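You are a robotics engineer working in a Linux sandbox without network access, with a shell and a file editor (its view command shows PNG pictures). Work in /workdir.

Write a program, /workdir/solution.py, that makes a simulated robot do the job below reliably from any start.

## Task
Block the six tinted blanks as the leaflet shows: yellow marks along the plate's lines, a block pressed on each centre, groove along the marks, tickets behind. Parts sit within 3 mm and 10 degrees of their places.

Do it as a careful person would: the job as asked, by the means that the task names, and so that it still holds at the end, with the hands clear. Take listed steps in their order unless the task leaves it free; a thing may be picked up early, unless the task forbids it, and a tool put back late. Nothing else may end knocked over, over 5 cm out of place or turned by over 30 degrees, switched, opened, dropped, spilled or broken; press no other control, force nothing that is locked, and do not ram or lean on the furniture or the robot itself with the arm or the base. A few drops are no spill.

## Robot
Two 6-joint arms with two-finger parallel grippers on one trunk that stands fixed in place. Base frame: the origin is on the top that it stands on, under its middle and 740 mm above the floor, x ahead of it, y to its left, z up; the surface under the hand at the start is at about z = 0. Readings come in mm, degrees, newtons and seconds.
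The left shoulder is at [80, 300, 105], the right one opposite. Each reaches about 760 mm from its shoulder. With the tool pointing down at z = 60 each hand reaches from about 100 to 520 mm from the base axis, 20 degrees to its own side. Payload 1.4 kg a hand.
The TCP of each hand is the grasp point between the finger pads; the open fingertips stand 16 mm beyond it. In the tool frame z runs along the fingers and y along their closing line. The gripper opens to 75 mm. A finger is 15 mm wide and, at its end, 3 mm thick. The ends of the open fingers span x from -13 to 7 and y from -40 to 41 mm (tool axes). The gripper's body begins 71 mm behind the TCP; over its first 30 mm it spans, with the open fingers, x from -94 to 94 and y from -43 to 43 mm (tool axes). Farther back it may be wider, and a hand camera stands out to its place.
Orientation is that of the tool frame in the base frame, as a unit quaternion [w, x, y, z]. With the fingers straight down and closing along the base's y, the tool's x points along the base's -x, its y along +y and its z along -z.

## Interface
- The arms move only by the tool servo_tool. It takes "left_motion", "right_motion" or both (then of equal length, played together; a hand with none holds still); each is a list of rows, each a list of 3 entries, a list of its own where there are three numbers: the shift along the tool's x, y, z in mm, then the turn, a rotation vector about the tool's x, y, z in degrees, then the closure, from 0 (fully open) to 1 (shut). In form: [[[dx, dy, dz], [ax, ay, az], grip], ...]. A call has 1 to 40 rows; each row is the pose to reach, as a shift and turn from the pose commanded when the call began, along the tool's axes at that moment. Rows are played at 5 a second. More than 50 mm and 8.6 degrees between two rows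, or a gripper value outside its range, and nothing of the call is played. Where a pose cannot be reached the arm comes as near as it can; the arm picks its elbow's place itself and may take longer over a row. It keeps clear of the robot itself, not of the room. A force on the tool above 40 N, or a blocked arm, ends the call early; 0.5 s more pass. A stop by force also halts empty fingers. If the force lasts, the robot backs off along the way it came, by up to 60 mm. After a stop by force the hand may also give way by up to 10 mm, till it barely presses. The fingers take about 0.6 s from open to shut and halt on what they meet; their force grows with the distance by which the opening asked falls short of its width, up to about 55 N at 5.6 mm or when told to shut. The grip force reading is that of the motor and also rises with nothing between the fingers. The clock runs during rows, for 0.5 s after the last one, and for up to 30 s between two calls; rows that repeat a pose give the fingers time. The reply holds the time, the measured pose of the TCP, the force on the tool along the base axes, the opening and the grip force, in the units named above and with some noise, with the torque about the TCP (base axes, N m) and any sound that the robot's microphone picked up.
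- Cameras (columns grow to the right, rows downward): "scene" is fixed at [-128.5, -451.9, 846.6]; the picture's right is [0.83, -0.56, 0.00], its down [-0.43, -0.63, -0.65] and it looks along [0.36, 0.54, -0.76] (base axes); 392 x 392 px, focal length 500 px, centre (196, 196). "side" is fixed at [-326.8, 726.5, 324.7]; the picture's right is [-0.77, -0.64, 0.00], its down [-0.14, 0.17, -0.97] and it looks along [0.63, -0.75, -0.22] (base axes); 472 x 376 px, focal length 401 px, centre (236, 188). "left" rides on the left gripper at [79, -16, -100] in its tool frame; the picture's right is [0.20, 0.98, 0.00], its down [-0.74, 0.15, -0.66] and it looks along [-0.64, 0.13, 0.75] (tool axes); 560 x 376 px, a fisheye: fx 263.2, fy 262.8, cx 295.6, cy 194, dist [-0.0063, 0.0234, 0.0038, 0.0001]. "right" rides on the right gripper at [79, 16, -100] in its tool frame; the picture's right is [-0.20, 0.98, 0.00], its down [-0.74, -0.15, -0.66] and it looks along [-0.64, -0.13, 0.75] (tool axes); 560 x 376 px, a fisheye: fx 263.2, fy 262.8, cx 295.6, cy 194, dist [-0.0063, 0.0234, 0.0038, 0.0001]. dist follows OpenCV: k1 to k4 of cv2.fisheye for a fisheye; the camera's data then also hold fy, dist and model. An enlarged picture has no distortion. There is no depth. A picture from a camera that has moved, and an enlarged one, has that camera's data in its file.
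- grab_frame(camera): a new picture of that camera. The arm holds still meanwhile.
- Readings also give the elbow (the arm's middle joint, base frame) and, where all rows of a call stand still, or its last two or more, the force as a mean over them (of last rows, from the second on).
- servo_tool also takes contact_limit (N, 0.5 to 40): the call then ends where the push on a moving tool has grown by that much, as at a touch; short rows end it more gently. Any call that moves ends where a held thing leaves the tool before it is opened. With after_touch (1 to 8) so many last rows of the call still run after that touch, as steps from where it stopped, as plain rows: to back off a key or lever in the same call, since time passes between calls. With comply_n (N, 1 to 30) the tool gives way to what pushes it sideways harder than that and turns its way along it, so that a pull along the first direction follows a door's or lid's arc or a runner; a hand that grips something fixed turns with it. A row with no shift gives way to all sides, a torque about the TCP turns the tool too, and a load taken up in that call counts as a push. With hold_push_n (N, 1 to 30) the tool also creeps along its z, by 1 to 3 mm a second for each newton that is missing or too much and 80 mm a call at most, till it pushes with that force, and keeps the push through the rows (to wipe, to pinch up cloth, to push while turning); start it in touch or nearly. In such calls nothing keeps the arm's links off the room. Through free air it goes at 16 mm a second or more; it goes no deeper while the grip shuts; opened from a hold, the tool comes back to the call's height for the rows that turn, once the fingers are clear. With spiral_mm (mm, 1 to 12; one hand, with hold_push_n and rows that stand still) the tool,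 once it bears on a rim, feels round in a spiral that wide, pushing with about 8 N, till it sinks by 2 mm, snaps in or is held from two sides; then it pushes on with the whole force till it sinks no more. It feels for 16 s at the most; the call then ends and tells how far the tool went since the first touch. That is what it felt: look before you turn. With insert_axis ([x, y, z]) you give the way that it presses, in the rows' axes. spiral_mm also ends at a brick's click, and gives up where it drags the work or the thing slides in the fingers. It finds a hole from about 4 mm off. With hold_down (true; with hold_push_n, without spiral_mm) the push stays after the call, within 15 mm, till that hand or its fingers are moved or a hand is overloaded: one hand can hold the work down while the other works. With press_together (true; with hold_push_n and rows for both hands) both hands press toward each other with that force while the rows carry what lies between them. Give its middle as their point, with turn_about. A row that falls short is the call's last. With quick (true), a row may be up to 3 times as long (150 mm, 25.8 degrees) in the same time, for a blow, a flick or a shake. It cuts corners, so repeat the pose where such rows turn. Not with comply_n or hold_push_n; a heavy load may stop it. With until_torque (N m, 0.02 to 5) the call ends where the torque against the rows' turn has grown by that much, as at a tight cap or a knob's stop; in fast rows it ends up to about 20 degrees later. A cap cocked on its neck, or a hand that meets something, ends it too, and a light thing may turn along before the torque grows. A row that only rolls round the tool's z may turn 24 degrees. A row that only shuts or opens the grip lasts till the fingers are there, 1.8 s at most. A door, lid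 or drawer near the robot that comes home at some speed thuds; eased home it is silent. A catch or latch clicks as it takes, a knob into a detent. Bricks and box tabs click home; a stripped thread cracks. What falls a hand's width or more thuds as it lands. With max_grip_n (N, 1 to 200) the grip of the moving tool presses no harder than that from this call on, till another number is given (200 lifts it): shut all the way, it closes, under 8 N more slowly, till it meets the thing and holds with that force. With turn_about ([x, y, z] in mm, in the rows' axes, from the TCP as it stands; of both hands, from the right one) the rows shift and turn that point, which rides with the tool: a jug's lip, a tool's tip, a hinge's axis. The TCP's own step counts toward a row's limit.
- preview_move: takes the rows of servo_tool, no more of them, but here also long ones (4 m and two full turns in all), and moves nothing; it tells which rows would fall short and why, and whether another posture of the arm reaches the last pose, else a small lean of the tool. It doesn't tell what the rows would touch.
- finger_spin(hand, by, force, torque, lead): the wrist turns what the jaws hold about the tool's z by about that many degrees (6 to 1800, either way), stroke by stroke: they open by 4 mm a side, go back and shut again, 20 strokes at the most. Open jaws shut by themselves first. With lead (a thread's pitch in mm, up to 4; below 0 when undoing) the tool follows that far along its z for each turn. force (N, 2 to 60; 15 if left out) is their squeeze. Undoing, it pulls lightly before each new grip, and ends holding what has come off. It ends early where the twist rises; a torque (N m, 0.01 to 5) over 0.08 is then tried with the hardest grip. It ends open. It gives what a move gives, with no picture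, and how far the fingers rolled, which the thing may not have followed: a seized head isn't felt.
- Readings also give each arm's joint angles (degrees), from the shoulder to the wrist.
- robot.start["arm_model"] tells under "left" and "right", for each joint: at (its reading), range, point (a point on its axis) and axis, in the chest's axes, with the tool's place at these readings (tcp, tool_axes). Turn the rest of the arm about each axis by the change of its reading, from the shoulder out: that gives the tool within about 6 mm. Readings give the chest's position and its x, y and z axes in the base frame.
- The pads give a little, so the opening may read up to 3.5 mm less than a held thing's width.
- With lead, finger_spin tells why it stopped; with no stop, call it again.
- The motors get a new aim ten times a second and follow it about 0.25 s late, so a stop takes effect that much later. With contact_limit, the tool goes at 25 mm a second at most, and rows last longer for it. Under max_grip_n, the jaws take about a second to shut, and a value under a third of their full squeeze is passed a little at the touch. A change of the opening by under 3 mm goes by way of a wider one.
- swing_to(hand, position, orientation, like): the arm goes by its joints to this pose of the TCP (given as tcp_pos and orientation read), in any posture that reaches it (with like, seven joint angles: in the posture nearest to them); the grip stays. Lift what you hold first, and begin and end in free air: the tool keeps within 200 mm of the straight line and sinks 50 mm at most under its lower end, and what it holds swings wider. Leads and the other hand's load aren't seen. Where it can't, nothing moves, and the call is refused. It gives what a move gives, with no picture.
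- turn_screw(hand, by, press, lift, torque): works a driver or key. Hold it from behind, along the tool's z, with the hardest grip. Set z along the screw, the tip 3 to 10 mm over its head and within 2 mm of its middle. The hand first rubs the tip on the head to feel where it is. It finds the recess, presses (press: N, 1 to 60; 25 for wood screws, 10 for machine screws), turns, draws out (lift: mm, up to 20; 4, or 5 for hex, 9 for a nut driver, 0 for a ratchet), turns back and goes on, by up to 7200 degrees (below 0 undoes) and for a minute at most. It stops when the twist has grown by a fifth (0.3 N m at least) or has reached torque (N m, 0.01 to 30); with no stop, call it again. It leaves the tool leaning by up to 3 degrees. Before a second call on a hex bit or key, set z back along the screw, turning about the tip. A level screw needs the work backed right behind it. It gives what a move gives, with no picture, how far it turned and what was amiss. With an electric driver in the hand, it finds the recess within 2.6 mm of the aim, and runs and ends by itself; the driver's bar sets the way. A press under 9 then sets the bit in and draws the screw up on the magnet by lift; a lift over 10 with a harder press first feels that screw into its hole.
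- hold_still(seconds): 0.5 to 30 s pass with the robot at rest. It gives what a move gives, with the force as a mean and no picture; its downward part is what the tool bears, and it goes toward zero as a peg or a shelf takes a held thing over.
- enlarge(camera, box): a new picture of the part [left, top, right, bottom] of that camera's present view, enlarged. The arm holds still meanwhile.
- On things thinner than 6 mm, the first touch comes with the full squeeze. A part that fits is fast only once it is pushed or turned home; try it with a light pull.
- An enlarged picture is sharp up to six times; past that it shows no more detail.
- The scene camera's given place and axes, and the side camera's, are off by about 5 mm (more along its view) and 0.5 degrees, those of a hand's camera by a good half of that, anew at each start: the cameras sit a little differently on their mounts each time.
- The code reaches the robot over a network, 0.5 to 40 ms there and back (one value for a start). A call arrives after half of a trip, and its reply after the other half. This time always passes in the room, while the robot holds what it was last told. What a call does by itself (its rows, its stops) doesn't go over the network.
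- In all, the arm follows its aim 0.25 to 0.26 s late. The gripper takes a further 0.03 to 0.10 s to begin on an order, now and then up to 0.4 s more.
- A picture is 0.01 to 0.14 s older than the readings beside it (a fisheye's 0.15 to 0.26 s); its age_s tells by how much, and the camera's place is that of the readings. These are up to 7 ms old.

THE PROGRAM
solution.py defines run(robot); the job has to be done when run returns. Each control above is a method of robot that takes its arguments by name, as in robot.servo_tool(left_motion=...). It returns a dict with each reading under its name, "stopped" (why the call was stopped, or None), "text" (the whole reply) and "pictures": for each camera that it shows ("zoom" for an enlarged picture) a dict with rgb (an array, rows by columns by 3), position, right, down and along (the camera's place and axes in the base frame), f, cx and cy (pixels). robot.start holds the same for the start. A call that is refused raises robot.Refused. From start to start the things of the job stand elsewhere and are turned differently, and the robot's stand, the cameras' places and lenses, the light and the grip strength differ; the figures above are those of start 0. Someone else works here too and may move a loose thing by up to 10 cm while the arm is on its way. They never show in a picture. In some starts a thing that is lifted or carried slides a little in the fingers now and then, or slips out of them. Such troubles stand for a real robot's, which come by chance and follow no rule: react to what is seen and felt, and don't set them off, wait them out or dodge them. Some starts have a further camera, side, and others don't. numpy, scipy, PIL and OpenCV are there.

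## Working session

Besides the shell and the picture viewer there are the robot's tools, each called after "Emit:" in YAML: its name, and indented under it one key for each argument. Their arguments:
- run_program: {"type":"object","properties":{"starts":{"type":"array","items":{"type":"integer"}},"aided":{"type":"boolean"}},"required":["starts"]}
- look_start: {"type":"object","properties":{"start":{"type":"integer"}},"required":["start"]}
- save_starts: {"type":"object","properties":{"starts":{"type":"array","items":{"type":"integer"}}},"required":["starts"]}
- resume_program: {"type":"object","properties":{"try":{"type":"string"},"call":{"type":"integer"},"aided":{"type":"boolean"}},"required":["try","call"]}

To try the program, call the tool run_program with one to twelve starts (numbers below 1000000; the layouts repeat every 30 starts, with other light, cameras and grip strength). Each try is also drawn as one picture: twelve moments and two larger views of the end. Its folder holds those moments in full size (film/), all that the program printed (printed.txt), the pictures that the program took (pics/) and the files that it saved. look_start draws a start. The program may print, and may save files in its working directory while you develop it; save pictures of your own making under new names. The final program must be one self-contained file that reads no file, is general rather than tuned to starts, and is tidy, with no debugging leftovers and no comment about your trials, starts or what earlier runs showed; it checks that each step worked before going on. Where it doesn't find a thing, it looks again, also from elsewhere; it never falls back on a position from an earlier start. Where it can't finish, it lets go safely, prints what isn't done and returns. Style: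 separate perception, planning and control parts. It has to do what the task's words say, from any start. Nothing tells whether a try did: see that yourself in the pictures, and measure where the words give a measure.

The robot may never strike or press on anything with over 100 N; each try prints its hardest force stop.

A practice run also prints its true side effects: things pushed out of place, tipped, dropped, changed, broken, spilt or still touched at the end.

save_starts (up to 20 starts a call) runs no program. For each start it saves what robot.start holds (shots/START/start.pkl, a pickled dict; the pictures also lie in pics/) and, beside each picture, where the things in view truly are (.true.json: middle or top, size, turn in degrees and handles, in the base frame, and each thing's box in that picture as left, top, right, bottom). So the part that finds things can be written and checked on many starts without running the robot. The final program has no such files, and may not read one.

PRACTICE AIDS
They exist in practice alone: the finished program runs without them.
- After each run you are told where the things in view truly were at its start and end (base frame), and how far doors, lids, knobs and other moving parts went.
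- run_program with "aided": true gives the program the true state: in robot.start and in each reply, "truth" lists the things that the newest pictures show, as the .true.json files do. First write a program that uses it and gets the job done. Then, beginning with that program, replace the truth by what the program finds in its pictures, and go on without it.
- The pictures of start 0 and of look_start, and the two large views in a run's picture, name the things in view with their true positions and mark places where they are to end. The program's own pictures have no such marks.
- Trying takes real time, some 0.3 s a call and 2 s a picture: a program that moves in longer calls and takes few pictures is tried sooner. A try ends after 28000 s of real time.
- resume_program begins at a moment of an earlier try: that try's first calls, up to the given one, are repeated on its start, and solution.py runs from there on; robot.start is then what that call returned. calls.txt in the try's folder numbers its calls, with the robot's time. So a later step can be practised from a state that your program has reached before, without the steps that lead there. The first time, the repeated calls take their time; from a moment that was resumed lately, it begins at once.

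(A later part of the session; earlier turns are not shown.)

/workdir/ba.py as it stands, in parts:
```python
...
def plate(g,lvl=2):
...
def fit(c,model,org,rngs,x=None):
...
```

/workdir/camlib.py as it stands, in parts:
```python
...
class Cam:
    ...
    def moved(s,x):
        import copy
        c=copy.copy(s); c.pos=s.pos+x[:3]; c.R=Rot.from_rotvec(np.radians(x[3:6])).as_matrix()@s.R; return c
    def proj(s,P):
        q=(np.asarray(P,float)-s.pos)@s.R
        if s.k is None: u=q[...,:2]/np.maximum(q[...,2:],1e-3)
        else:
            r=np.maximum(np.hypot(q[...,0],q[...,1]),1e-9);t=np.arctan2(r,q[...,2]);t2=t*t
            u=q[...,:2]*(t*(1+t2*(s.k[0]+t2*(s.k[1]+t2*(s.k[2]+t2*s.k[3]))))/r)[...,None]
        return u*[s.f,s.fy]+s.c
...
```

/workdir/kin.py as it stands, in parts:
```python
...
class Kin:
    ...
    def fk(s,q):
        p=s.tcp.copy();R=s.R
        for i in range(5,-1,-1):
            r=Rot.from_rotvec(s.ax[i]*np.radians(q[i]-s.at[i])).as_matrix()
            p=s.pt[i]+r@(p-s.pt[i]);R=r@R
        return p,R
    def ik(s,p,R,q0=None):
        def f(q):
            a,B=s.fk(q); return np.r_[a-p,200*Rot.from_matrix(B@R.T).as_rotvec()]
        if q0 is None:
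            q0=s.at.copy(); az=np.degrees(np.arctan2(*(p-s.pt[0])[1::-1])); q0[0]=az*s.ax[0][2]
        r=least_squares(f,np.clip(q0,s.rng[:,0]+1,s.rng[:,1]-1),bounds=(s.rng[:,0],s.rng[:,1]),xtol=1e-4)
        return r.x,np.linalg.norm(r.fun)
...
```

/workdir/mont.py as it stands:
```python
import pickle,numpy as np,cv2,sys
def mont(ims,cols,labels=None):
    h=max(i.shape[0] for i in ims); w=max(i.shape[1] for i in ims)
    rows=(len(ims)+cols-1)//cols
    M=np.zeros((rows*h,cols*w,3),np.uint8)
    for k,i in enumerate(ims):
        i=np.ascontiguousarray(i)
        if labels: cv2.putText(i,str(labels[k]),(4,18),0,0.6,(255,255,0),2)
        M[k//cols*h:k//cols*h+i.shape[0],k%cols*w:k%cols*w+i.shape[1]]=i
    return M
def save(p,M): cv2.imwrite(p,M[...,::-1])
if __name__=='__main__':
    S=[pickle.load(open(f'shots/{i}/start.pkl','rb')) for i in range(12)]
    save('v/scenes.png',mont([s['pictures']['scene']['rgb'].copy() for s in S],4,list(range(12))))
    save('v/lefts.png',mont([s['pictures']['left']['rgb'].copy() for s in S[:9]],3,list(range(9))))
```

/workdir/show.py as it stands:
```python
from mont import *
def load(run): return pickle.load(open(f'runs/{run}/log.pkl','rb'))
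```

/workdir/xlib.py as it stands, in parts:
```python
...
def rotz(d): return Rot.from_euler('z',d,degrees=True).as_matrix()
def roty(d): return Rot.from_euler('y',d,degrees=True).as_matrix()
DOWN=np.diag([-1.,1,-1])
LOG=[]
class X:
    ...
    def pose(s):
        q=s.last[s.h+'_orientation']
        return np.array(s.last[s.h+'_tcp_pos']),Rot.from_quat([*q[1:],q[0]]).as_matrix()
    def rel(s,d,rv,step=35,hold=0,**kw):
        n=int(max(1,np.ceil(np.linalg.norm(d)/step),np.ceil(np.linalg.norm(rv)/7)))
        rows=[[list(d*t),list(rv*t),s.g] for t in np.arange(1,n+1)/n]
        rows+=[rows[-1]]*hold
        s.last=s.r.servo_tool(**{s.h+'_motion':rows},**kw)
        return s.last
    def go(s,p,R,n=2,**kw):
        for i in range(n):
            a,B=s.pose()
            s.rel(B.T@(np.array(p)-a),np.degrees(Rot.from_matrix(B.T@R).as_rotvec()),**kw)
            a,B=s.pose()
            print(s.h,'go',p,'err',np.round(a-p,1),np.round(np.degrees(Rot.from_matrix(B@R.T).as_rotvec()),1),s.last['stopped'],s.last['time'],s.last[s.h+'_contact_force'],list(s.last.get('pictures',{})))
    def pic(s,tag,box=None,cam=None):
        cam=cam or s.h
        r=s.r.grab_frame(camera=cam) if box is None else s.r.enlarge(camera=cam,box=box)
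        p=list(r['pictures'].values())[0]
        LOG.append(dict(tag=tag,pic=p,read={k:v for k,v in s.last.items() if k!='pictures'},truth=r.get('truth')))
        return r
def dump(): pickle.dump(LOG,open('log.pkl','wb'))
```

View /workdir/v/a.png

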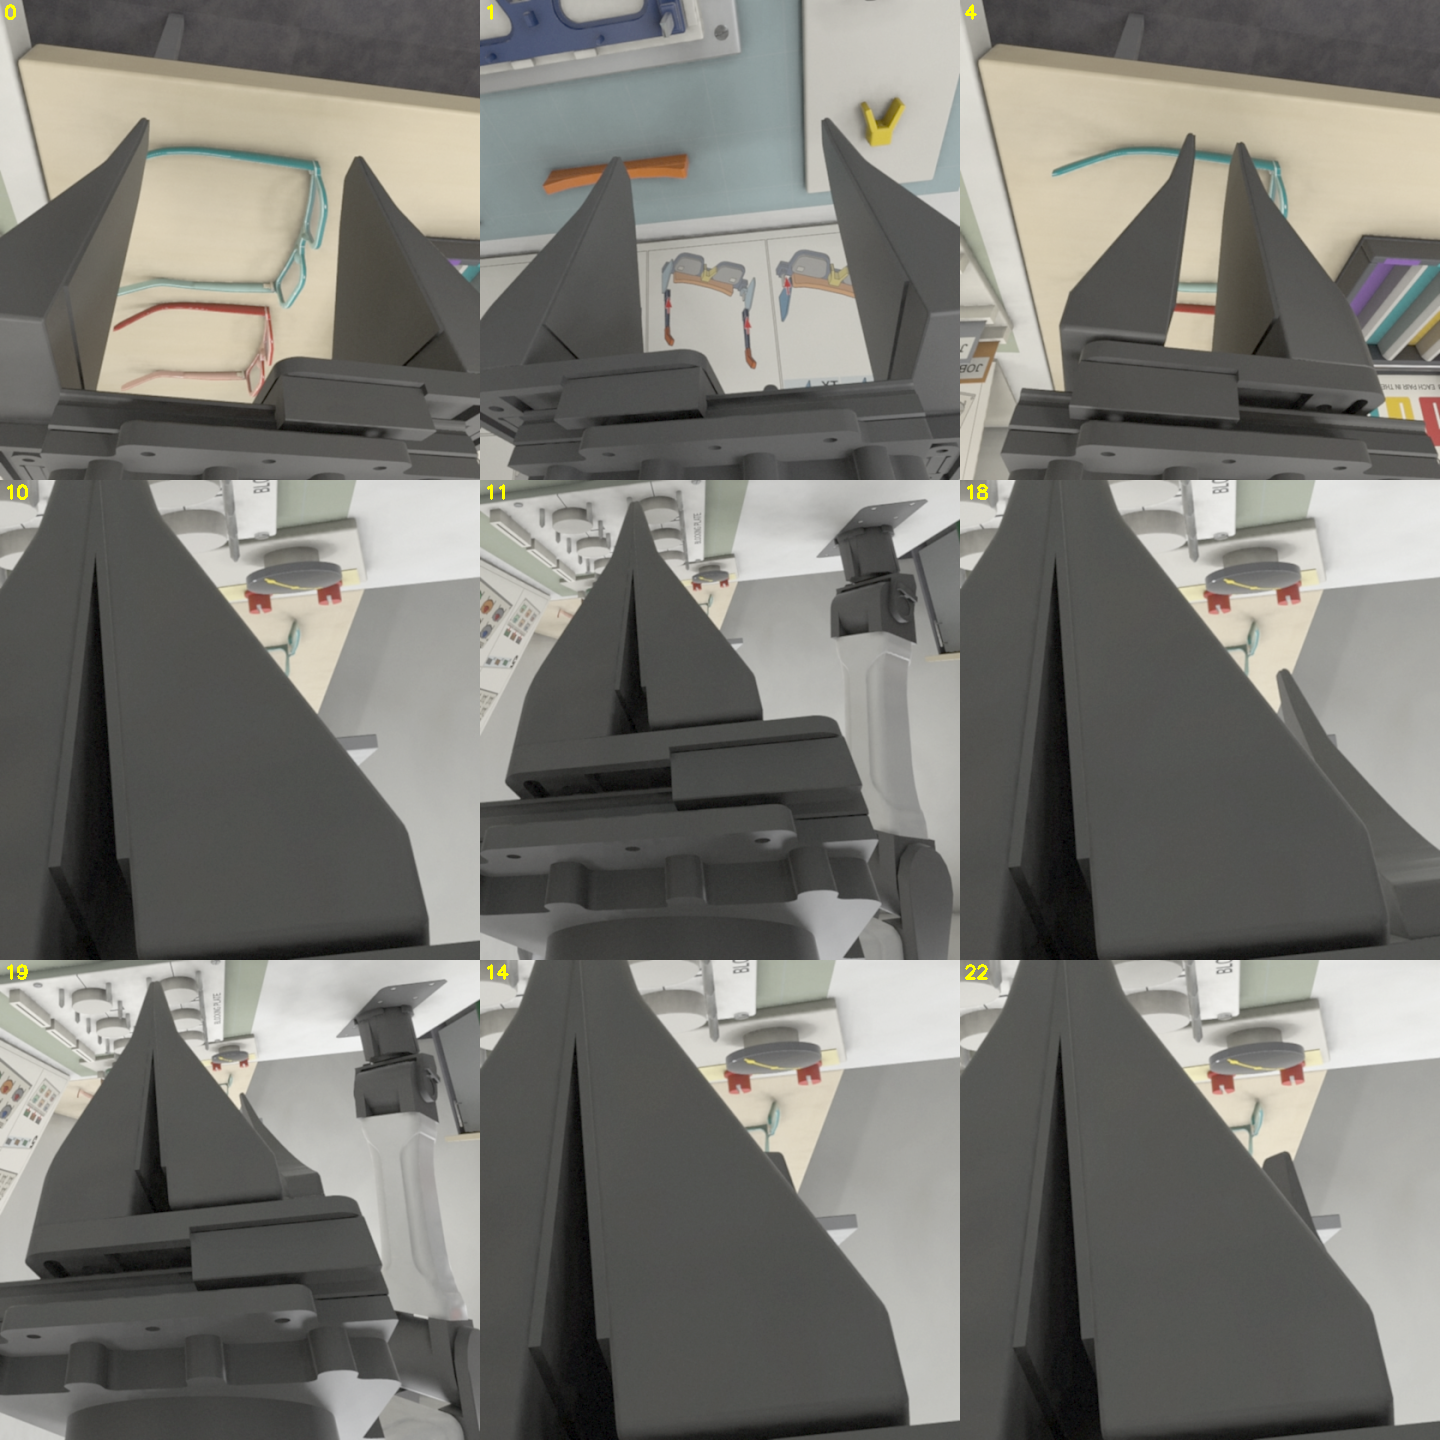

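```bash
cd /workdir; cat camlib.py xlib.py > solution.py; cat >> solution.py <<'E'
def run(robot):
    L=X(robot,'left');R=X(robot,'right')
    def at(tag,cam,pts,hand=L):
        hand.pic('f',cam=cam); c=Cam(LOG[-1]['pic']);H,W=c.rgb.shape[:2]
        for P,w in pts:
            u,v=c.proj(P); u=np.clip(u,w/2,W-w/2); v=np.clip(v,w/2,H-w/2)
            hand.pic(tag,[int(u-w/2),int(v-w/2),int(u+w/2),int(v+w/2)],cam=cam)
    L.go([330,330,130],DOWN,1)
    R.go([300,-110,125],rotz(90)@roty(-35)@DOWN,2)
    for yaw in (0,-45,-90,60):
        L.go([300,110,110],rotz(yaw)@DOWN,2)
        L.pic('f')
        at('s','right',[([300,110,125],110),([300,110,170],200)],R)
    at('b','right',[([259,359,24],94)],R)
    dump()
print=lambda *a,**k:None
E
```

```text
(no output)
```

Emit:
run_program:
  starts: [2]

```text
start 2: the program ran to its end; ended at 22 s after 29 calls; force stops 0; side effects: none; picture: runs/008_start2/film.png
truly, at the start (base frame, mm): tinted blank middle [259.0, 359.0, 24.0], turned -48.0 degrees; edging block middle [234.0, 434.0, 16.0], turned -83.0 degrees; tinted blank middle [359.0, -35.0, 24.0], turned -143.0 degrees; edging block middle [170.0, -102.0, 16.0], turned -93.0 degrees; job ticket middle [436.0, 448.0, 33.0], turned -83.0 degrees; tinted blank middle [189.0, -26.0, 24.0], turned -13.0 degrees; edging block middle [279.0, 440.0, 16.0], turned -83.0 degrees; tinted blank middle [343.0, 371.0, 24.0], turned -108.0 degrees; edging block middle [215.0, -104.0, 16.0], turned -93.0 degrees; job ticket middle [471.0, 453.0, 33.0], turned -83.0 degrees; tinted blank middle [428.0, 382.0, 24.0], turned -23.0 degrees; edging block middle [324.0, 446.0, 16.0], turned -83.0 degrees; tinted blank middle [274.0, -31.0, 24.0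], turned -73.0 degrees; edging block middle [260.0, -107.0, 16.0], turned -93.0 degrees; job ticket middle [367.0, 439.0, 33.0], turned -83.0 degrees; left frame hinge middle [366.0, -316.0, 42.0], turned to 0.0 degrees (shut 0.0, open 80.0)
truly, at the end (base frame, mm): tinted blank middle [259.0, 359.0, 24.0], turned -48.0 degrees; edging block middle [234.0, 434.0, 16.0], turned -83.0 degrees; tinted blank middle [359.0, -35.0, 24.0], turned -143.0 degrees; edging block middle [170.0, -102.0, 16.0], turned -93.0 degrees; job ticket middle [436.0, 448.0, 33.0], turned -83.0 degrees; tinted blank middle [189.0, -26.0, 24.0], turned -13.0 degrees; edging block middle [279.0, 440.0, 16.0], turned -83.0 degrees; tinted blank middle [343.0, 371.0, 24.0], turned -108.0 degrees; edging block middle [215.0, -104.0, 16.0], turned -93.0 degrees; job ticket middle [471.0, 453.0, 33.0], turned -83.0 degrees; tinted blank middle [428.0, 382.0, 24.0], turned -23.0 degrees; edging block middle [324.0, 446.0, 16.0], turned -83.0 degrees; tinted blank middle [274.0, -31.0, 24.0], turned -73.0 degrees; edging block middle [260.0, -107.0, 16.0], turned -93.0 degrees; job ticket middle [367.0, 439.0, 33.0], turned -83.0 degrees; blank board middle [282.0, -65.0, 10.0], turned -93.0 degrees
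truly, parts that move: left frame hinge turns from 0 (shut) to 80 (open) degrees: 0 at the start, 0 to 0 on the way, 0 at the end
```

```bash
cd /workdir; cat > g1.py <<'E'
from show import *
from cam import *
L=load('008_start2')
ims=[]
for i in (2,3,10,11,6,14):
    c=Cam(L[i]['pic']);r=L[i//4*4]['read'];p=np.array(r['left_tcp_pos'])
    mm=.25 if i%4==2 else .55
    A,B=np.meshgrid((np.arange(480)-240)*mm,-(np.arange(480)-(340 if i%4==2 else 400))*mm)
    uv=c.proj(np.stack([p[0]+A,p[1]+0*A,p[2]+B],-1)).astype(np.float32)
    im=cv2.remap((255*(c.rgb/255.)**.6).astype(np.uint8),uv[...,0],uv[...,1],cv2.INTER_CUBIC);o=im.copy()
    st=10 if i%4==2 else 20
    for v in range(-200,200,st):
        x=int(240+v/mm);y=int((340 if i%4==2 else 400)-v/mm);cv2.line(o,(x,0),(x,480),(255,0,0) if v==0 else (0,120,255),1);cv2.line(o,(0,y),(480,y),(255,0,0) if v==0 else (0,120,255),1)
    ims.append(cv2.addWeighted(im,.7,o,.3,0))
save('v/a.png',mont(ims,3,(2,3,10,11,6,14)))
E
python3 g1.py
```

```text
(no output)
```

View /workdir/v/a.png

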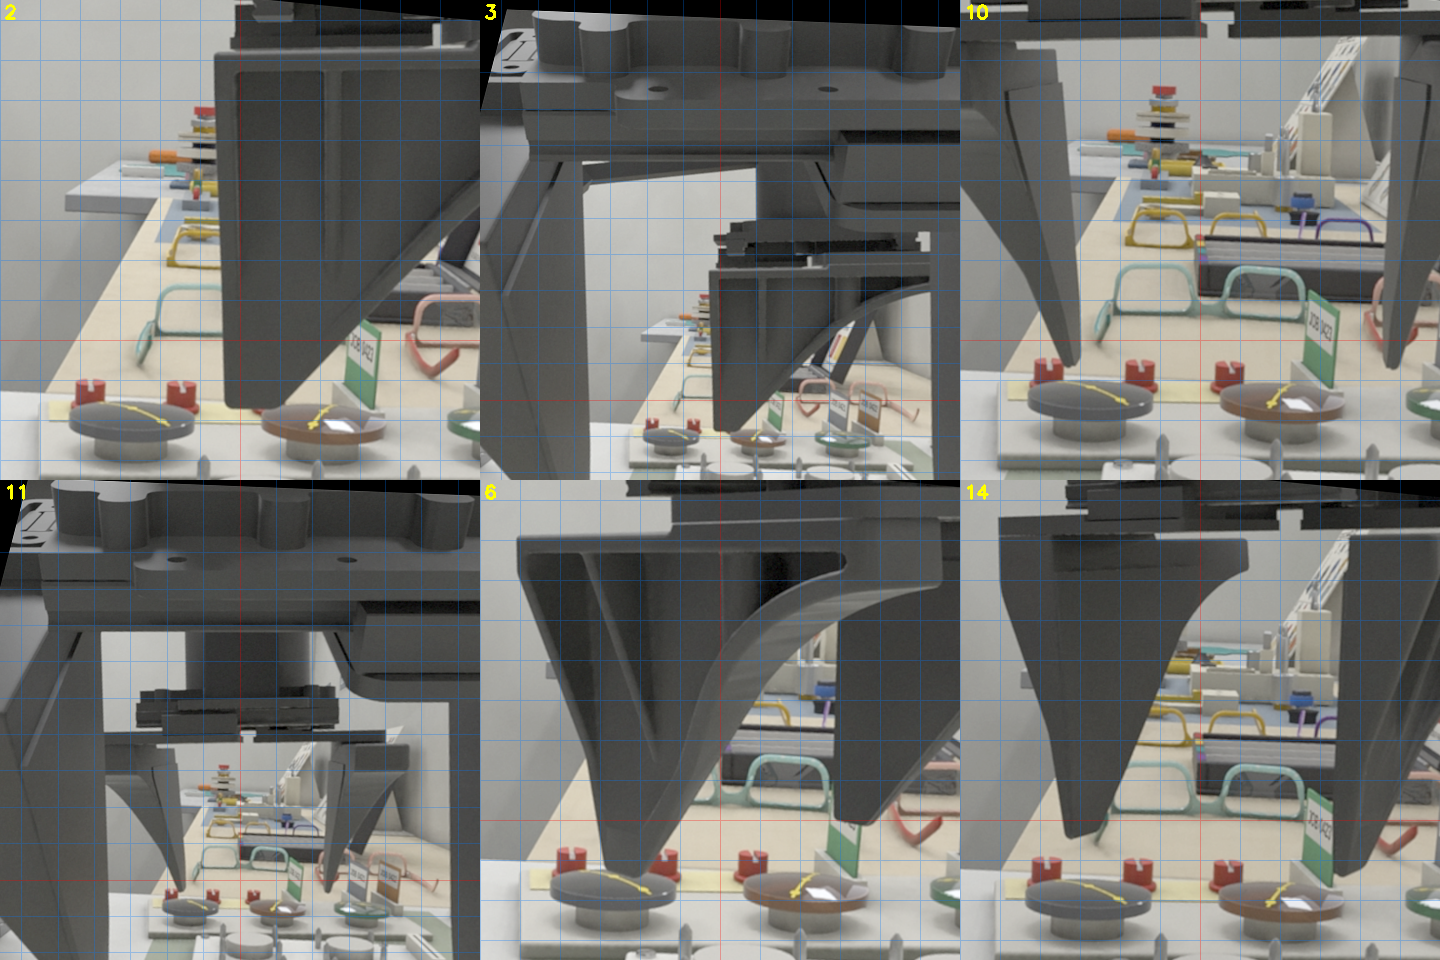

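```bash
cd /workdir; cat > g2.py <<'E'
from show import *
from ba import *
L=load('007_start2')
def toolcam(l,h):
    c=Cam(l['pic']);s=1 if h=='left' else -1
    q=l['read'][h+'_orientation'];R=Rot.from_quat([*q[1:],q[0]]).as_matrix();p=np.array(l['read'][h+'_tcp_pos'])
    c.pos=R.T@(c.pos-p);c.R=R.T@c.R;return c
if __name__=='__main__':
    ims=[]
    for i in (0,4,6):
        c=toolcam(L[i],'left');print(c.pos,c.R.T.round(4))
        mm=.2;A,B=np.meshgrid((np.arange(700)-350)*mm,25-(np.arange(460))*mm)
        uv=c.proj(np.stack([7+0*A,A,B],-1)).astype(np.float32)
        im=cv2.remap((255*(c.rgb/255.)**.6).astype(np.uint8),uv[...,0],uv[...,1],cv2.INTER_CUBIC);o=im.copy()
        for v in range(-200,200,10):
            x=int(350+v/mm);y=int((25-v)/mm);cv2.line(o,(x,0),(x,480),(255,0,0) if v==0 else (0,120,255),1);cv2.line(o,(0,y),(700,y),(255,0,0) if v==0 else (0,120,255),1)
        ims.append(cv2.addWeighted(im,.7,o,.3,0))
    c=toolcam(L[0],'left');A,B=np.meshgrid((np.arange(700)-500)*mm,25-(np.arange(460))*mm)
    uv=c.proj(np.stack([A,37.5+0*A,B],-1)).astype(np.float32)
    im=cv2.remap((255*(c.rgb/255.)**.6).astype(np.uint8),uv[...,0],uv[...,1],cv2.INTER_CUBIC);o=im.copy()
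    for v in range(-200,200,10):
        x=int(500+v/mm);y=int((25-v)/mm);cv2.line(o,(x,0),(x,480),(255,0,0) if v==0 else (0,120,255),1);cv2.line(o,(0,y),(700,y),(255,0,0) if v==0 else (0,120,255),1)
    ims.append(cv2.addWeighted(im,.7,o,.3,0))
    save('v/a.png',mont(ims,2))
    # mean mount over all starts
    for h in ('left','right'):
        P=[];Rs=[]
        for i in range(30):
            S=pickle.load(open(f'shots/{i}/start.pkl','rb'));c=toolcam(dict(pic=S['pictures'][h],read=S),h);P.append(c.pos);Rs.append(c.R)
        print(h,np.mean(P,0),np.std(P,0),Rot.from_matrix(Rs).mean().as_matrix().T.round(4),np.std(Rs,0).max())
E
python3 g2.py
```

```text
[ 79.10689529 -16.13115749 -99.87454568] [[ 2.056e-01  9.786e-01  5.000e-04]
 [-7.387e-01  1.555e-01 -6.559e-01]
 [-6.419e-01  1.344e-01  7.549e-01]]
[ 79.14118856 -16.07211046 -99.87496953] [[ 2.038e-01  9.790e-01  5.000e-04]
 [-7.390e-01  1.542e-01 -6.559e-01]
 [-6.422e-01  1.333e-01  7.549e-01]]
[ 79.14118856 -16.07211046 -99.87496953] [[ 2.039e-01  9.790e-01  6.000e-04]
 [-7.390e-01  1.543e-01 -6.558e-01]
 [-6.421e-01  1.332e-01  7.549e-01]]
left [ 78.50624844 -16.3216517  -99.79545173] [0.36599514 0.32423231 0.28817351] [[ 2.028e-01  9.792e-01  1.000e-04]
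 [-7.386e-01  1.530e-01 -6.566e-01]
 [-6.429e-01  1.330e-01  7.543e-01]] 0.0011821315357879462
right [  78.71237289   16.27532202 -100.82367807] [0.26776506 0.16697739 0.16715787] [[-2.027e-01  9.792e-01 -5.000e-04]
 [-7.386e-01 -1.532e-01 -6.566e-01]
 [-6.430e-01 -1.327e-01  7.543e-01]] 0.0012953116865192607
```

View /workdir/v/a.png

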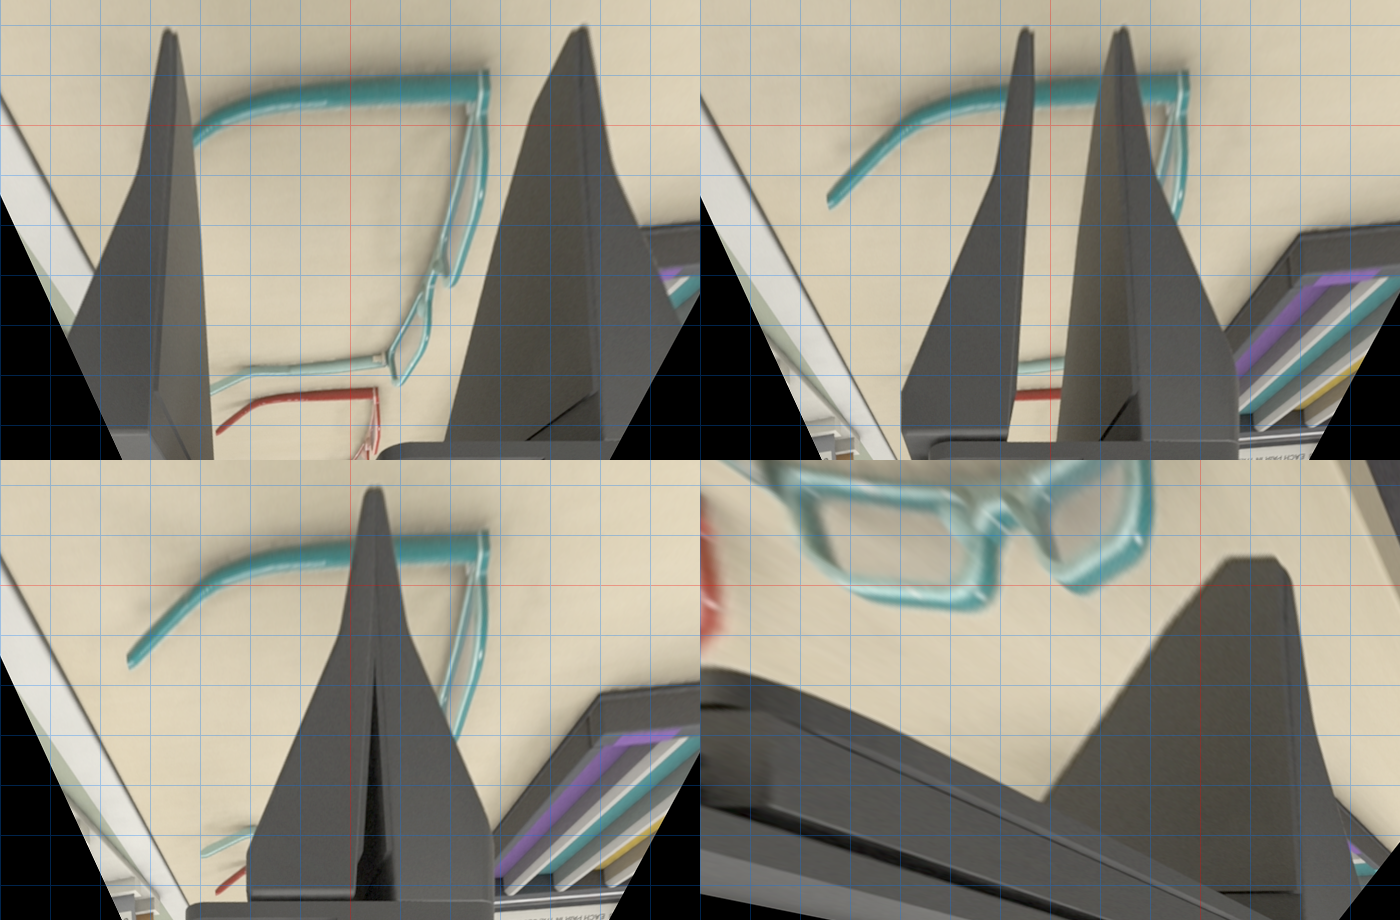

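```bash
cd /workdir; sed -n '1,/^if __name__/p' kin.py | head -n -1 > kinlib.py; cat camlib.py xlib.py kinlib.py > solution.py; cat >> solution.py <<'E'
def run(robot):
    import time
    L=X(robot,'left');k=Kin(robot.start,'left');rec=[]
    L.go([330,330,120],DOWN,1)
    for P,R in (([316,190,60],DOWN),([440,60,70],rotz(-30)@roty(-15)@DOWN)):
        L.go(P,R,2)
        p,B=L.pose();q0,_=k.ik(p,B,np.array(L.last['left_joint angles'])[k.idx]);cur=(p,B)
        for n,t in enumerate(list(range(1,9))+list(range(7,-9,-1))+list(range(-7,9))):
            dq=t*np.array([.15,.15,-.15,.3,.3,.3])
            p2,B2=k.fk(q0+dq)
            L.rel(cur[1].T@(p2-cur[0]),np.degrees(Rot.from_matrix(cur[1].T@B2).as_rotvec()),hold=1);cur=(p2,B2)
            rec.append((dq,q0,{a:b for a,b in L.last.items() if a!='pictures'}))
            if n%4==3: L.pic('z',[140,20,440,320])
        for s in (1,3,10):
            L.last=robot.hold_still(seconds=s);rec.append((dq,q0,{a:b for a,b in L.last.items() if a!='pictures'}))
    print(robot.preview_move(left_motion=[[[0,0,-10],[0,0,0],0]])['text'])
    print(robot.preview_move(left_motion=[[[0,0,-10],[0,0,0],0],[[-200,0,-100],[0,0,0],0]])['text'])
    print(robot.preview_move(left_motion=[[[0,0,-10],[0,0,0],0],[[-200,0,-100],[0,0,0],0]]).keys())
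    pickle.dump(rec,open('rec.pkl','wb'))
    dump()
E
sed -i "s/            print(s.h,'go'.*/            pass/" solution.py
```

```text
(no output)
```

Emit:
run_program:
  starts: [2]

```text
start 2: the program ran to its end; ended at 116 s after 114 calls; force stops 0; side effects: none; picture: runs/009_start2/film.png
truly, at the start (base frame, mm): tinted blank middle [259.0, 359.0, 24.0], turned -48.0 degrees; edging block middle [234.0, 434.0, 16.0], turned -83.0 degrees; tinted blank middle [359.0, -35.0, 24.0], turned -143.0 degrees; edging block middle [170.0, -102.0, 16.0], turned -93.0 degrees; job ticket middle [436.0, 448.0, 33.0], turned -83.0 degrees; tinted blank middle [189.0, -26.0, 24.0], turned -13.0 degrees; edging block middle [279.0, 440.0, 16.0], turned -83.0 degrees; tinted blank middle [343.0, 371.0, 24.0], turned -108.0 degrees; edging block middle [215.0, -104.0, 16.0], turned -93.0 degrees; job ticket middle [471.0, 453.0, 33.0], turned -83.0 degrees; tinted blank middle [428.0, 382.0, 24.0], turned -23.0 degrees; edging block middle [324.0, 446.0, 16.0], turned -83.0 degrees; tinted blank middle [274.0, -31.0, 24.0], turned -73.0 degrees; edging block middle [260.0, -107.0, 16.0], turned -93.0 degrees; job ticket middle [367.0, 439.0, 33.0], turned -83.0 degrees; left frame hinge middle [366.0, -316.0, 42.0], turned to 0.0 degrees (shut 0.0, open 80.0)
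truly, at the end (base frame, mm): tinted blank middle [259.0, 359.0, 24.0], turned -48.0 degrees; edging block middle [234.0, 434.0, 16.0], turned -83.0 degrees; tinted blank middle [359.0, -35.0, 24.0], turned -143.0 degrees; edging block middle [170.0, -102.0, 16.0], turned -93.0 degrees; job ticket middle [436.0, 448.0, 33.0], turned -83.0 degrees; tinted blank middle [189.0, -26.0, 24.0], turned -13.0 degrees; edging block middle [279.0, 440.0, 16.0], turned -83.0 degrees; tinted blank middle [343.0, 371.0, 24.0], turned -108.0 degrees; edging block middle [215.0, -104.0, 16.0], turned -93.0 degrees; job ticket middle [471.0, 453.0, 33.0], turned -83.0 degrees; tinted blank middle [428.0, 382.0, 24.0], turned -23.0 degrees; edging block middle [324.0, 446.0, 16.0], turned -83.0 degrees; tinted blank middle [274.0, -31.0, 24.0], turned -73.0 degrees; edging block middle [260.0, -107.0, 16.0], turned -93.0 degrees; job ticket middle [367.0, 439.0, 33.0], turned -83.0 degrees; left frame hinge middle [366.0, -316.0, 42.0], turned to 0.0 degrees (shut 0.0, open 80.0)
truly, parts that move: left frame hinge turns from 0 (shut) to 80 (open) degrees: 0 at the start, 0 to 0 on the way, 0 at the end
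every row is in reach
left hand would fall short: row 2 (row 2: joint 4 at its end (1 is at the shoulder); short by 165.0 mm and 0.0 degrees; no clear posture reaches the last pose from here)
dict_keys(['stopped', 'text', 'left hand would fall short', 'pictures'])
```

```bash
cd /workdir; cat > h1.py <<'E'
from kin import *
np.set_printoptions(precision=2,suppress=True,linewidth=200)
S=pickle.load(open('shots/2/start.pkl','rb'));k=Kin(S,'left')
rec=pickle.load(open('runs/009_start2/rec.pkl','rb'))
for n,(dq,q0,r) in enumerate(rec):
    q=r['left_orientation'];R=Rot.from_quat([*q[1:],q[0]]).as_matrix()
    qq,_=k.ik(np.array(r['left_tcp_pos']),R,q0)
    if n<43 or n%2==0: print(n,'%5.2f'%dq[0],(qq-q0-dq)*[1,1,-1,1,1,1],r['left_contact_force'])
E
python3 h1.py
```

```text
0  0.15 [-0.16 -0.14 -0.14 -0.26 -0.19  0.04] [-0.9, 0.8, 0.1]
1  0.30 [ 0.26 -0.05 -0.29 -0.57  0.15  0.53] [-1.0, 0.1, -0.3]
2  0.45 [ 0.11 -0.19 -0.46 -0.89 -0.15  0.23] [-1.1, 0.3, 0.7]
3  0.60 [ 0.31  0.08 -0.55 -0.84  0.13  0.52] [-1.1, 0.8, 0.1]
4  0.75 [ 0.24  0.09 -0.56 -0.95 -0.    0.65] [-1.3, 2.0, -0.1]
5  0.90 [ 0.17 -0.02 -0.78 -1.17 -0.13  0.43] [-1.7, 1.7, -0.8]
6  1.05 [ 0.48  0.07 -0.65 -1.17  0.2   0.37] [-2.9, 1.1, -0.1]
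7  1.20 [ 0.33 -0.01 -0.78 -1.22  0.02  0.31] [-1.8, 1.4, -0.7]
8  1.05 [ 0.47  0.16 -0.61 -0.91  0.32  0.6 ] [-2.7, 1.4, -1.6]
9  0.90 [ 0.45  0.43 -0.49 -0.86  0.41  0.84] [1.1, 0.2, 1.0]
10  0.75 [ 0.6   0.68 -0.24 -0.41  0.78  1.15] [0.4, 0.1, 0.4]
11  0.60 [ 0.62  0.76 -0.16 -0.19  0.87  1.08] [-1.3, 0.4, 0.0]
12  0.45 [ 0.73  0.92  0.07 -0.03  1.    1.1 ] [0.1, -0.6, 0.0]
13  0.30 [0.8  1.12 0.27 0.24 1.2  1.43] [1.7, -1.3, 0.0]
14  0.15 [0.96 1.21 0.32 0.4  1.29 1.52] [2.5, -0.5, 0.1]
15  0.00 [ 0.93  1.14 -0.07 -0.1   1.29  1.39] [3.1, -0.6, 0.0]
16 -0.15 [ 0.8   1.16 -0.03 -0.14  1.    1.18] [2.9, -1.2, 2.4]
17 -0.30 [0.69 1.28 0.11 0.17 0.94 1.33] [2.3, -1.4, -0.5]
18 -0.45 [0.82 1.25 0.16 0.09 1.04 1.27] [2.9, -1.5, -0.1]
19 -0.60 [ 0.9   0.92 -0.13 -0.    1.13  1.27] [1.9, -0.6, 0.3]
20 -0.75 [1.01 1.18 0.08 0.36 1.39 1.53] [2.5, -0.1, -1.0]
21 -0.90 [ 0.96  1.09 -0.02  0.2   1.48  1.41] [1.9, -0.2, 0.0]
22 -1.05 [ 0.91  1.09 -0.13 -0.04  1.21  1.29] [2.4, -0.9, -0.4]
23 -1.20 [ 0.99  0.99 -0.26 -0.21  1.3   1.63] [2.5, -0.8, 1.1]
24 -1.05 [ 0.87  0.81 -0.45 -0.51  1.    1.36] [1.2, -0.9, -0.6]
25 -0.90 [ 0.72  0.66 -0.6  -0.81  0.7   1.06] [1.6, -0.6, 0.3]
26 -0.75 [ 0.65  0.62 -0.63 -0.96  0.47  0.72] [0.6, 0.0, -0.8]
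27 -0.60 [ 0.65  0.43 -0.77 -1.26  0.43  0.92] [-0.3, -0.1, -0.5]
28 -0.45 [ 0.58  0.33 -0.85 -1.13  0.24  0.92] [-1.6, 1.1, -1.0]
29 -0.30 [ 0.44  0.1  -1.08 -1.54 -0.03  0.52] [-1.6, 0.4, -0.9]
30 -0.15 [ 0.34  0.02 -0.82 -1.1  -0.23  0.61] [-1.3, 1.3, -1.1]
31  0.00 [ 0.47  0.22 -0.65 -1.05  0.19  0.7 ] [-1.9, 1.6, -0.7]
32  0.15 [ 0.3   0.13 -0.73 -1.33 -0.11  0.38] [-1.5, 2.3, -0.1]
33  0.30 [ 0.21  0.01 -0.86 -1.16 -0.1   0.26] [-1.4, 1.7, -0.6]
34  0.45 [ 0.38 -0.2  -1.11 -1.4   0.17  0.62] [-1.8, 1.3, -0.2]
35  0.60 [ 0.16 -0.3  -1.17 -1.41 -0.1   0.25] [-2.5, 1.2, -1.1]
36  0.75 [ 0.06 -0.03 -0.93 -1.15 -0.14  0.24] [-2.5, 1.5, -1.5]
37  0.90 [ 0.12  0.01 -0.82 -1.26  0.12  0.5 ] [-2.7, 1.9, -1.1]
38  1.05 [ 0.01 -0.06 -0.75 -1.13 -0.05  0.13] [-2.4, 1.1, -1.0]
39  1.20 [ 0.17  0.01 -0.67 -1.19  0.17  0.5 ] [-0.9, 1.0, 0.3]
40  1.20 [ 0.16  0.03 -0.64 -1.18  0.17  0.49] [-2.3, 1.0, -1.1]
41  1.20 [ 0.18  0.09 -0.59 -1.19  0.17  0.51] [-2.7, 1.0, -1.1]
42  1.20 [ 0.21  0.17 -0.45 -1.12  0.17  0.54] [-1.9, 0.5, -0.2]
44  0.30 [ 0.07 -0.34 -0.37 -0.72 -0.52 -0.58] [0.5, 0.4, 0.8]
46  0.60 [ 0.3  -0.54 -0.79 -1.33 -0.72 -0.94] [-1.6, -0.1, 0.6]
48  0.90 [ 0.22 -0.65 -1.24 -1.61 -1.05 -0.74] [-3.3, 3.2, -0.8]
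50  1.20 [ 0.28 -0.76 -1.22 -1.88 -1.01 -0.91] [-2.3, 1.4, -0.7]
52  0.90 [ 0.52 -0.41 -1.14 -1.43 -0.45 -0.24] [-3.1, 1.7, -0.2]
54  0.60 [ 0.7  -0.13 -0.91 -0.89  0.1   0.02] [0.4, 0.0, 0.2]
56  0.30 [ 0.74  0.26 -0.62 -0.55  0.18  0.16] [1.5, -1.2, 0.7]
58  0.00 [ 0.62  0.46 -0.62 -0.63 -0.05  0.07] [1.9, -1.3, 1.7]
60 -0.30 [ 0.85  0.77 -0.57 -0.47  0.3   0.27] [2.5, -2.7, 0.8]
62 -0.60 [ 0.78  0.75 -1.08 -0.89  0.23  0.33] [2.9, -2.5, 0.9]
64 -0.90 [ 0.78  0.97 -0.86 -0.71  0.1   0.22] [4.4, -2.3, 0.6]
66 -1.20 [ 0.84  0.77 -1.1  -0.83  0.32  0.35] [3.7, -2.7, 0.4]
68 -0.90 [ 0.59  0.44 -1.44 -1.45 -0.27 -0.2 ] [2.5, -1.8, 0.7]
70 -0.60 [ 0.45  0.1  -1.79 -1.69 -0.81 -0.62] [0.2, 0.3, -0.2]
72 -0.30 [ 0.33 -0.16 -1.92 -1.88 -0.78 -0.62] [-0.3, 0.7, 0.2]
74  0.00 [ 0.14 -0.46 -2.21 -2.38 -0.99 -0.94] [-0.4, 2.0, -0.8]
76  0.30 [ 0.28 -0.59 -1.71 -2.11 -0.68 -0.86] [-2.1, 2.0, -0.5]
78  0.60 [ 0.17 -0.61 -1.05 -1.55 -1.23 -1.02] [-4.3, 2.9, -1.2]
80  0.90 [ 0.21 -0.79 -1.17 -2.01 -1.13 -1.1 ] [-2.1, 2.1, -0.6]
82  1.20 [ 0.32 -0.73 -1.36 -1.94 -1.07 -1.11] [-2.3, 2.6, -1.1]
84  1.20 [ 0.35 -0.7  -1.31 -1.92 -1.06 -1.08] [-1.6, 1.9, -1.0]
```

```bash
cd /workdir; cat > h2.py <<'E'
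from ba import *
from g2 import toolcam
np.set_printoptions(precision=2,suppress=True,linewidth=200)
L=pickle.load(open('runs/009_start2/log.pkl','rb'));g=pickle.load(open('ba2.pkl','rb'))[0]
org=np.array([356.3,190,0]);x=np.array([4,1,-7,2,-2.4,-4.])
for i,l in enumerate(L):
    c=Cam(l['pic'])
    x,nin,P,ok=fit(c,lambda l:plate(g,l),org,[(7,1),(5,1),(4,2),(3,2),(2,2)],x)
    p=np.array(l['read']['left_tcp_pos']);cm=c.moved(x)
    print(i,x[3:],'tcp err',cm.pos+cm.R@c.R.T@(p-c.pos)-p,nin)
E
python3 h2.py
```

```text
0 [ 1.9  -2.38 -3.76] tcp err [ 9.89  0.84 -3.29] 235
1 [ 1.79 -2.47 -3.8 ] tcp err [10.51  0.35 -3.35] 238
2 [ 2.   -2.39 -3.97] tcp err [ 9.76 -0.09 -3.5 ] 237
3 [ 2.12 -2.41 -4.03] tcp err [ 9.13 -0.22 -3.7 ] 246
4 [ 2.22 -2.41 -3.93] tcp err [ 9.28 -0.34 -3.56] 227
5 [ 2.32 -2.48 -3.87] tcp err [ 9.29 -0.33 -3.49] 229
6 [ 2.07 -2.49 -3.68] tcp err [ 9.83  0.57 -3.4 ] 235
7 [ 1.88 -2.54 -3.73] tcp err [10.38  0.61 -3.31] 238
8 [ 1.85 -2.53 -3.75] tcp err [10.28  0.41 -3.51] 231
9 [ 1.8  -2.44 -3.79] tcp err [10.6  0.4 -3.6] 236
10 [ 4.27  0.15 -3.51] tcp err [-2.05 -6.3  -1.82] 18
11 [ 3.61 -0.01 -3.52] tcp err [-1.44 -5.65 -1.35] 17
12 [ 1.44  0.29 -3.67] tcp err [-1.46 -4.66 -0.78] 20
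13 [ 1.94  0.06 -3.74] tcp err [-2.72 -5.17  0.36] 16
14 [ 0.54 -0.45 -3.67] tcp err [-2.25 -4.1  -0.16] 17
15 [ 1.62  0.2  -3.84] tcp err [-3.38 -4.94  0.75] 16
16 [ 2.09  2.55 -4.37] tcp err [ 0.13 -4.66 -1.67] 18
17 [ 1.15 -0.4  -3.48] tcp err [-1.86 -3.37 -0.27] 17
18 [-0.69 -0.75 -3.35] tcp err [-4.05  0.04  3.69] 18
19 [ 0.75  0.02 -3.55] tcp err [-2.04 -2.47  1.9 ] 19
```

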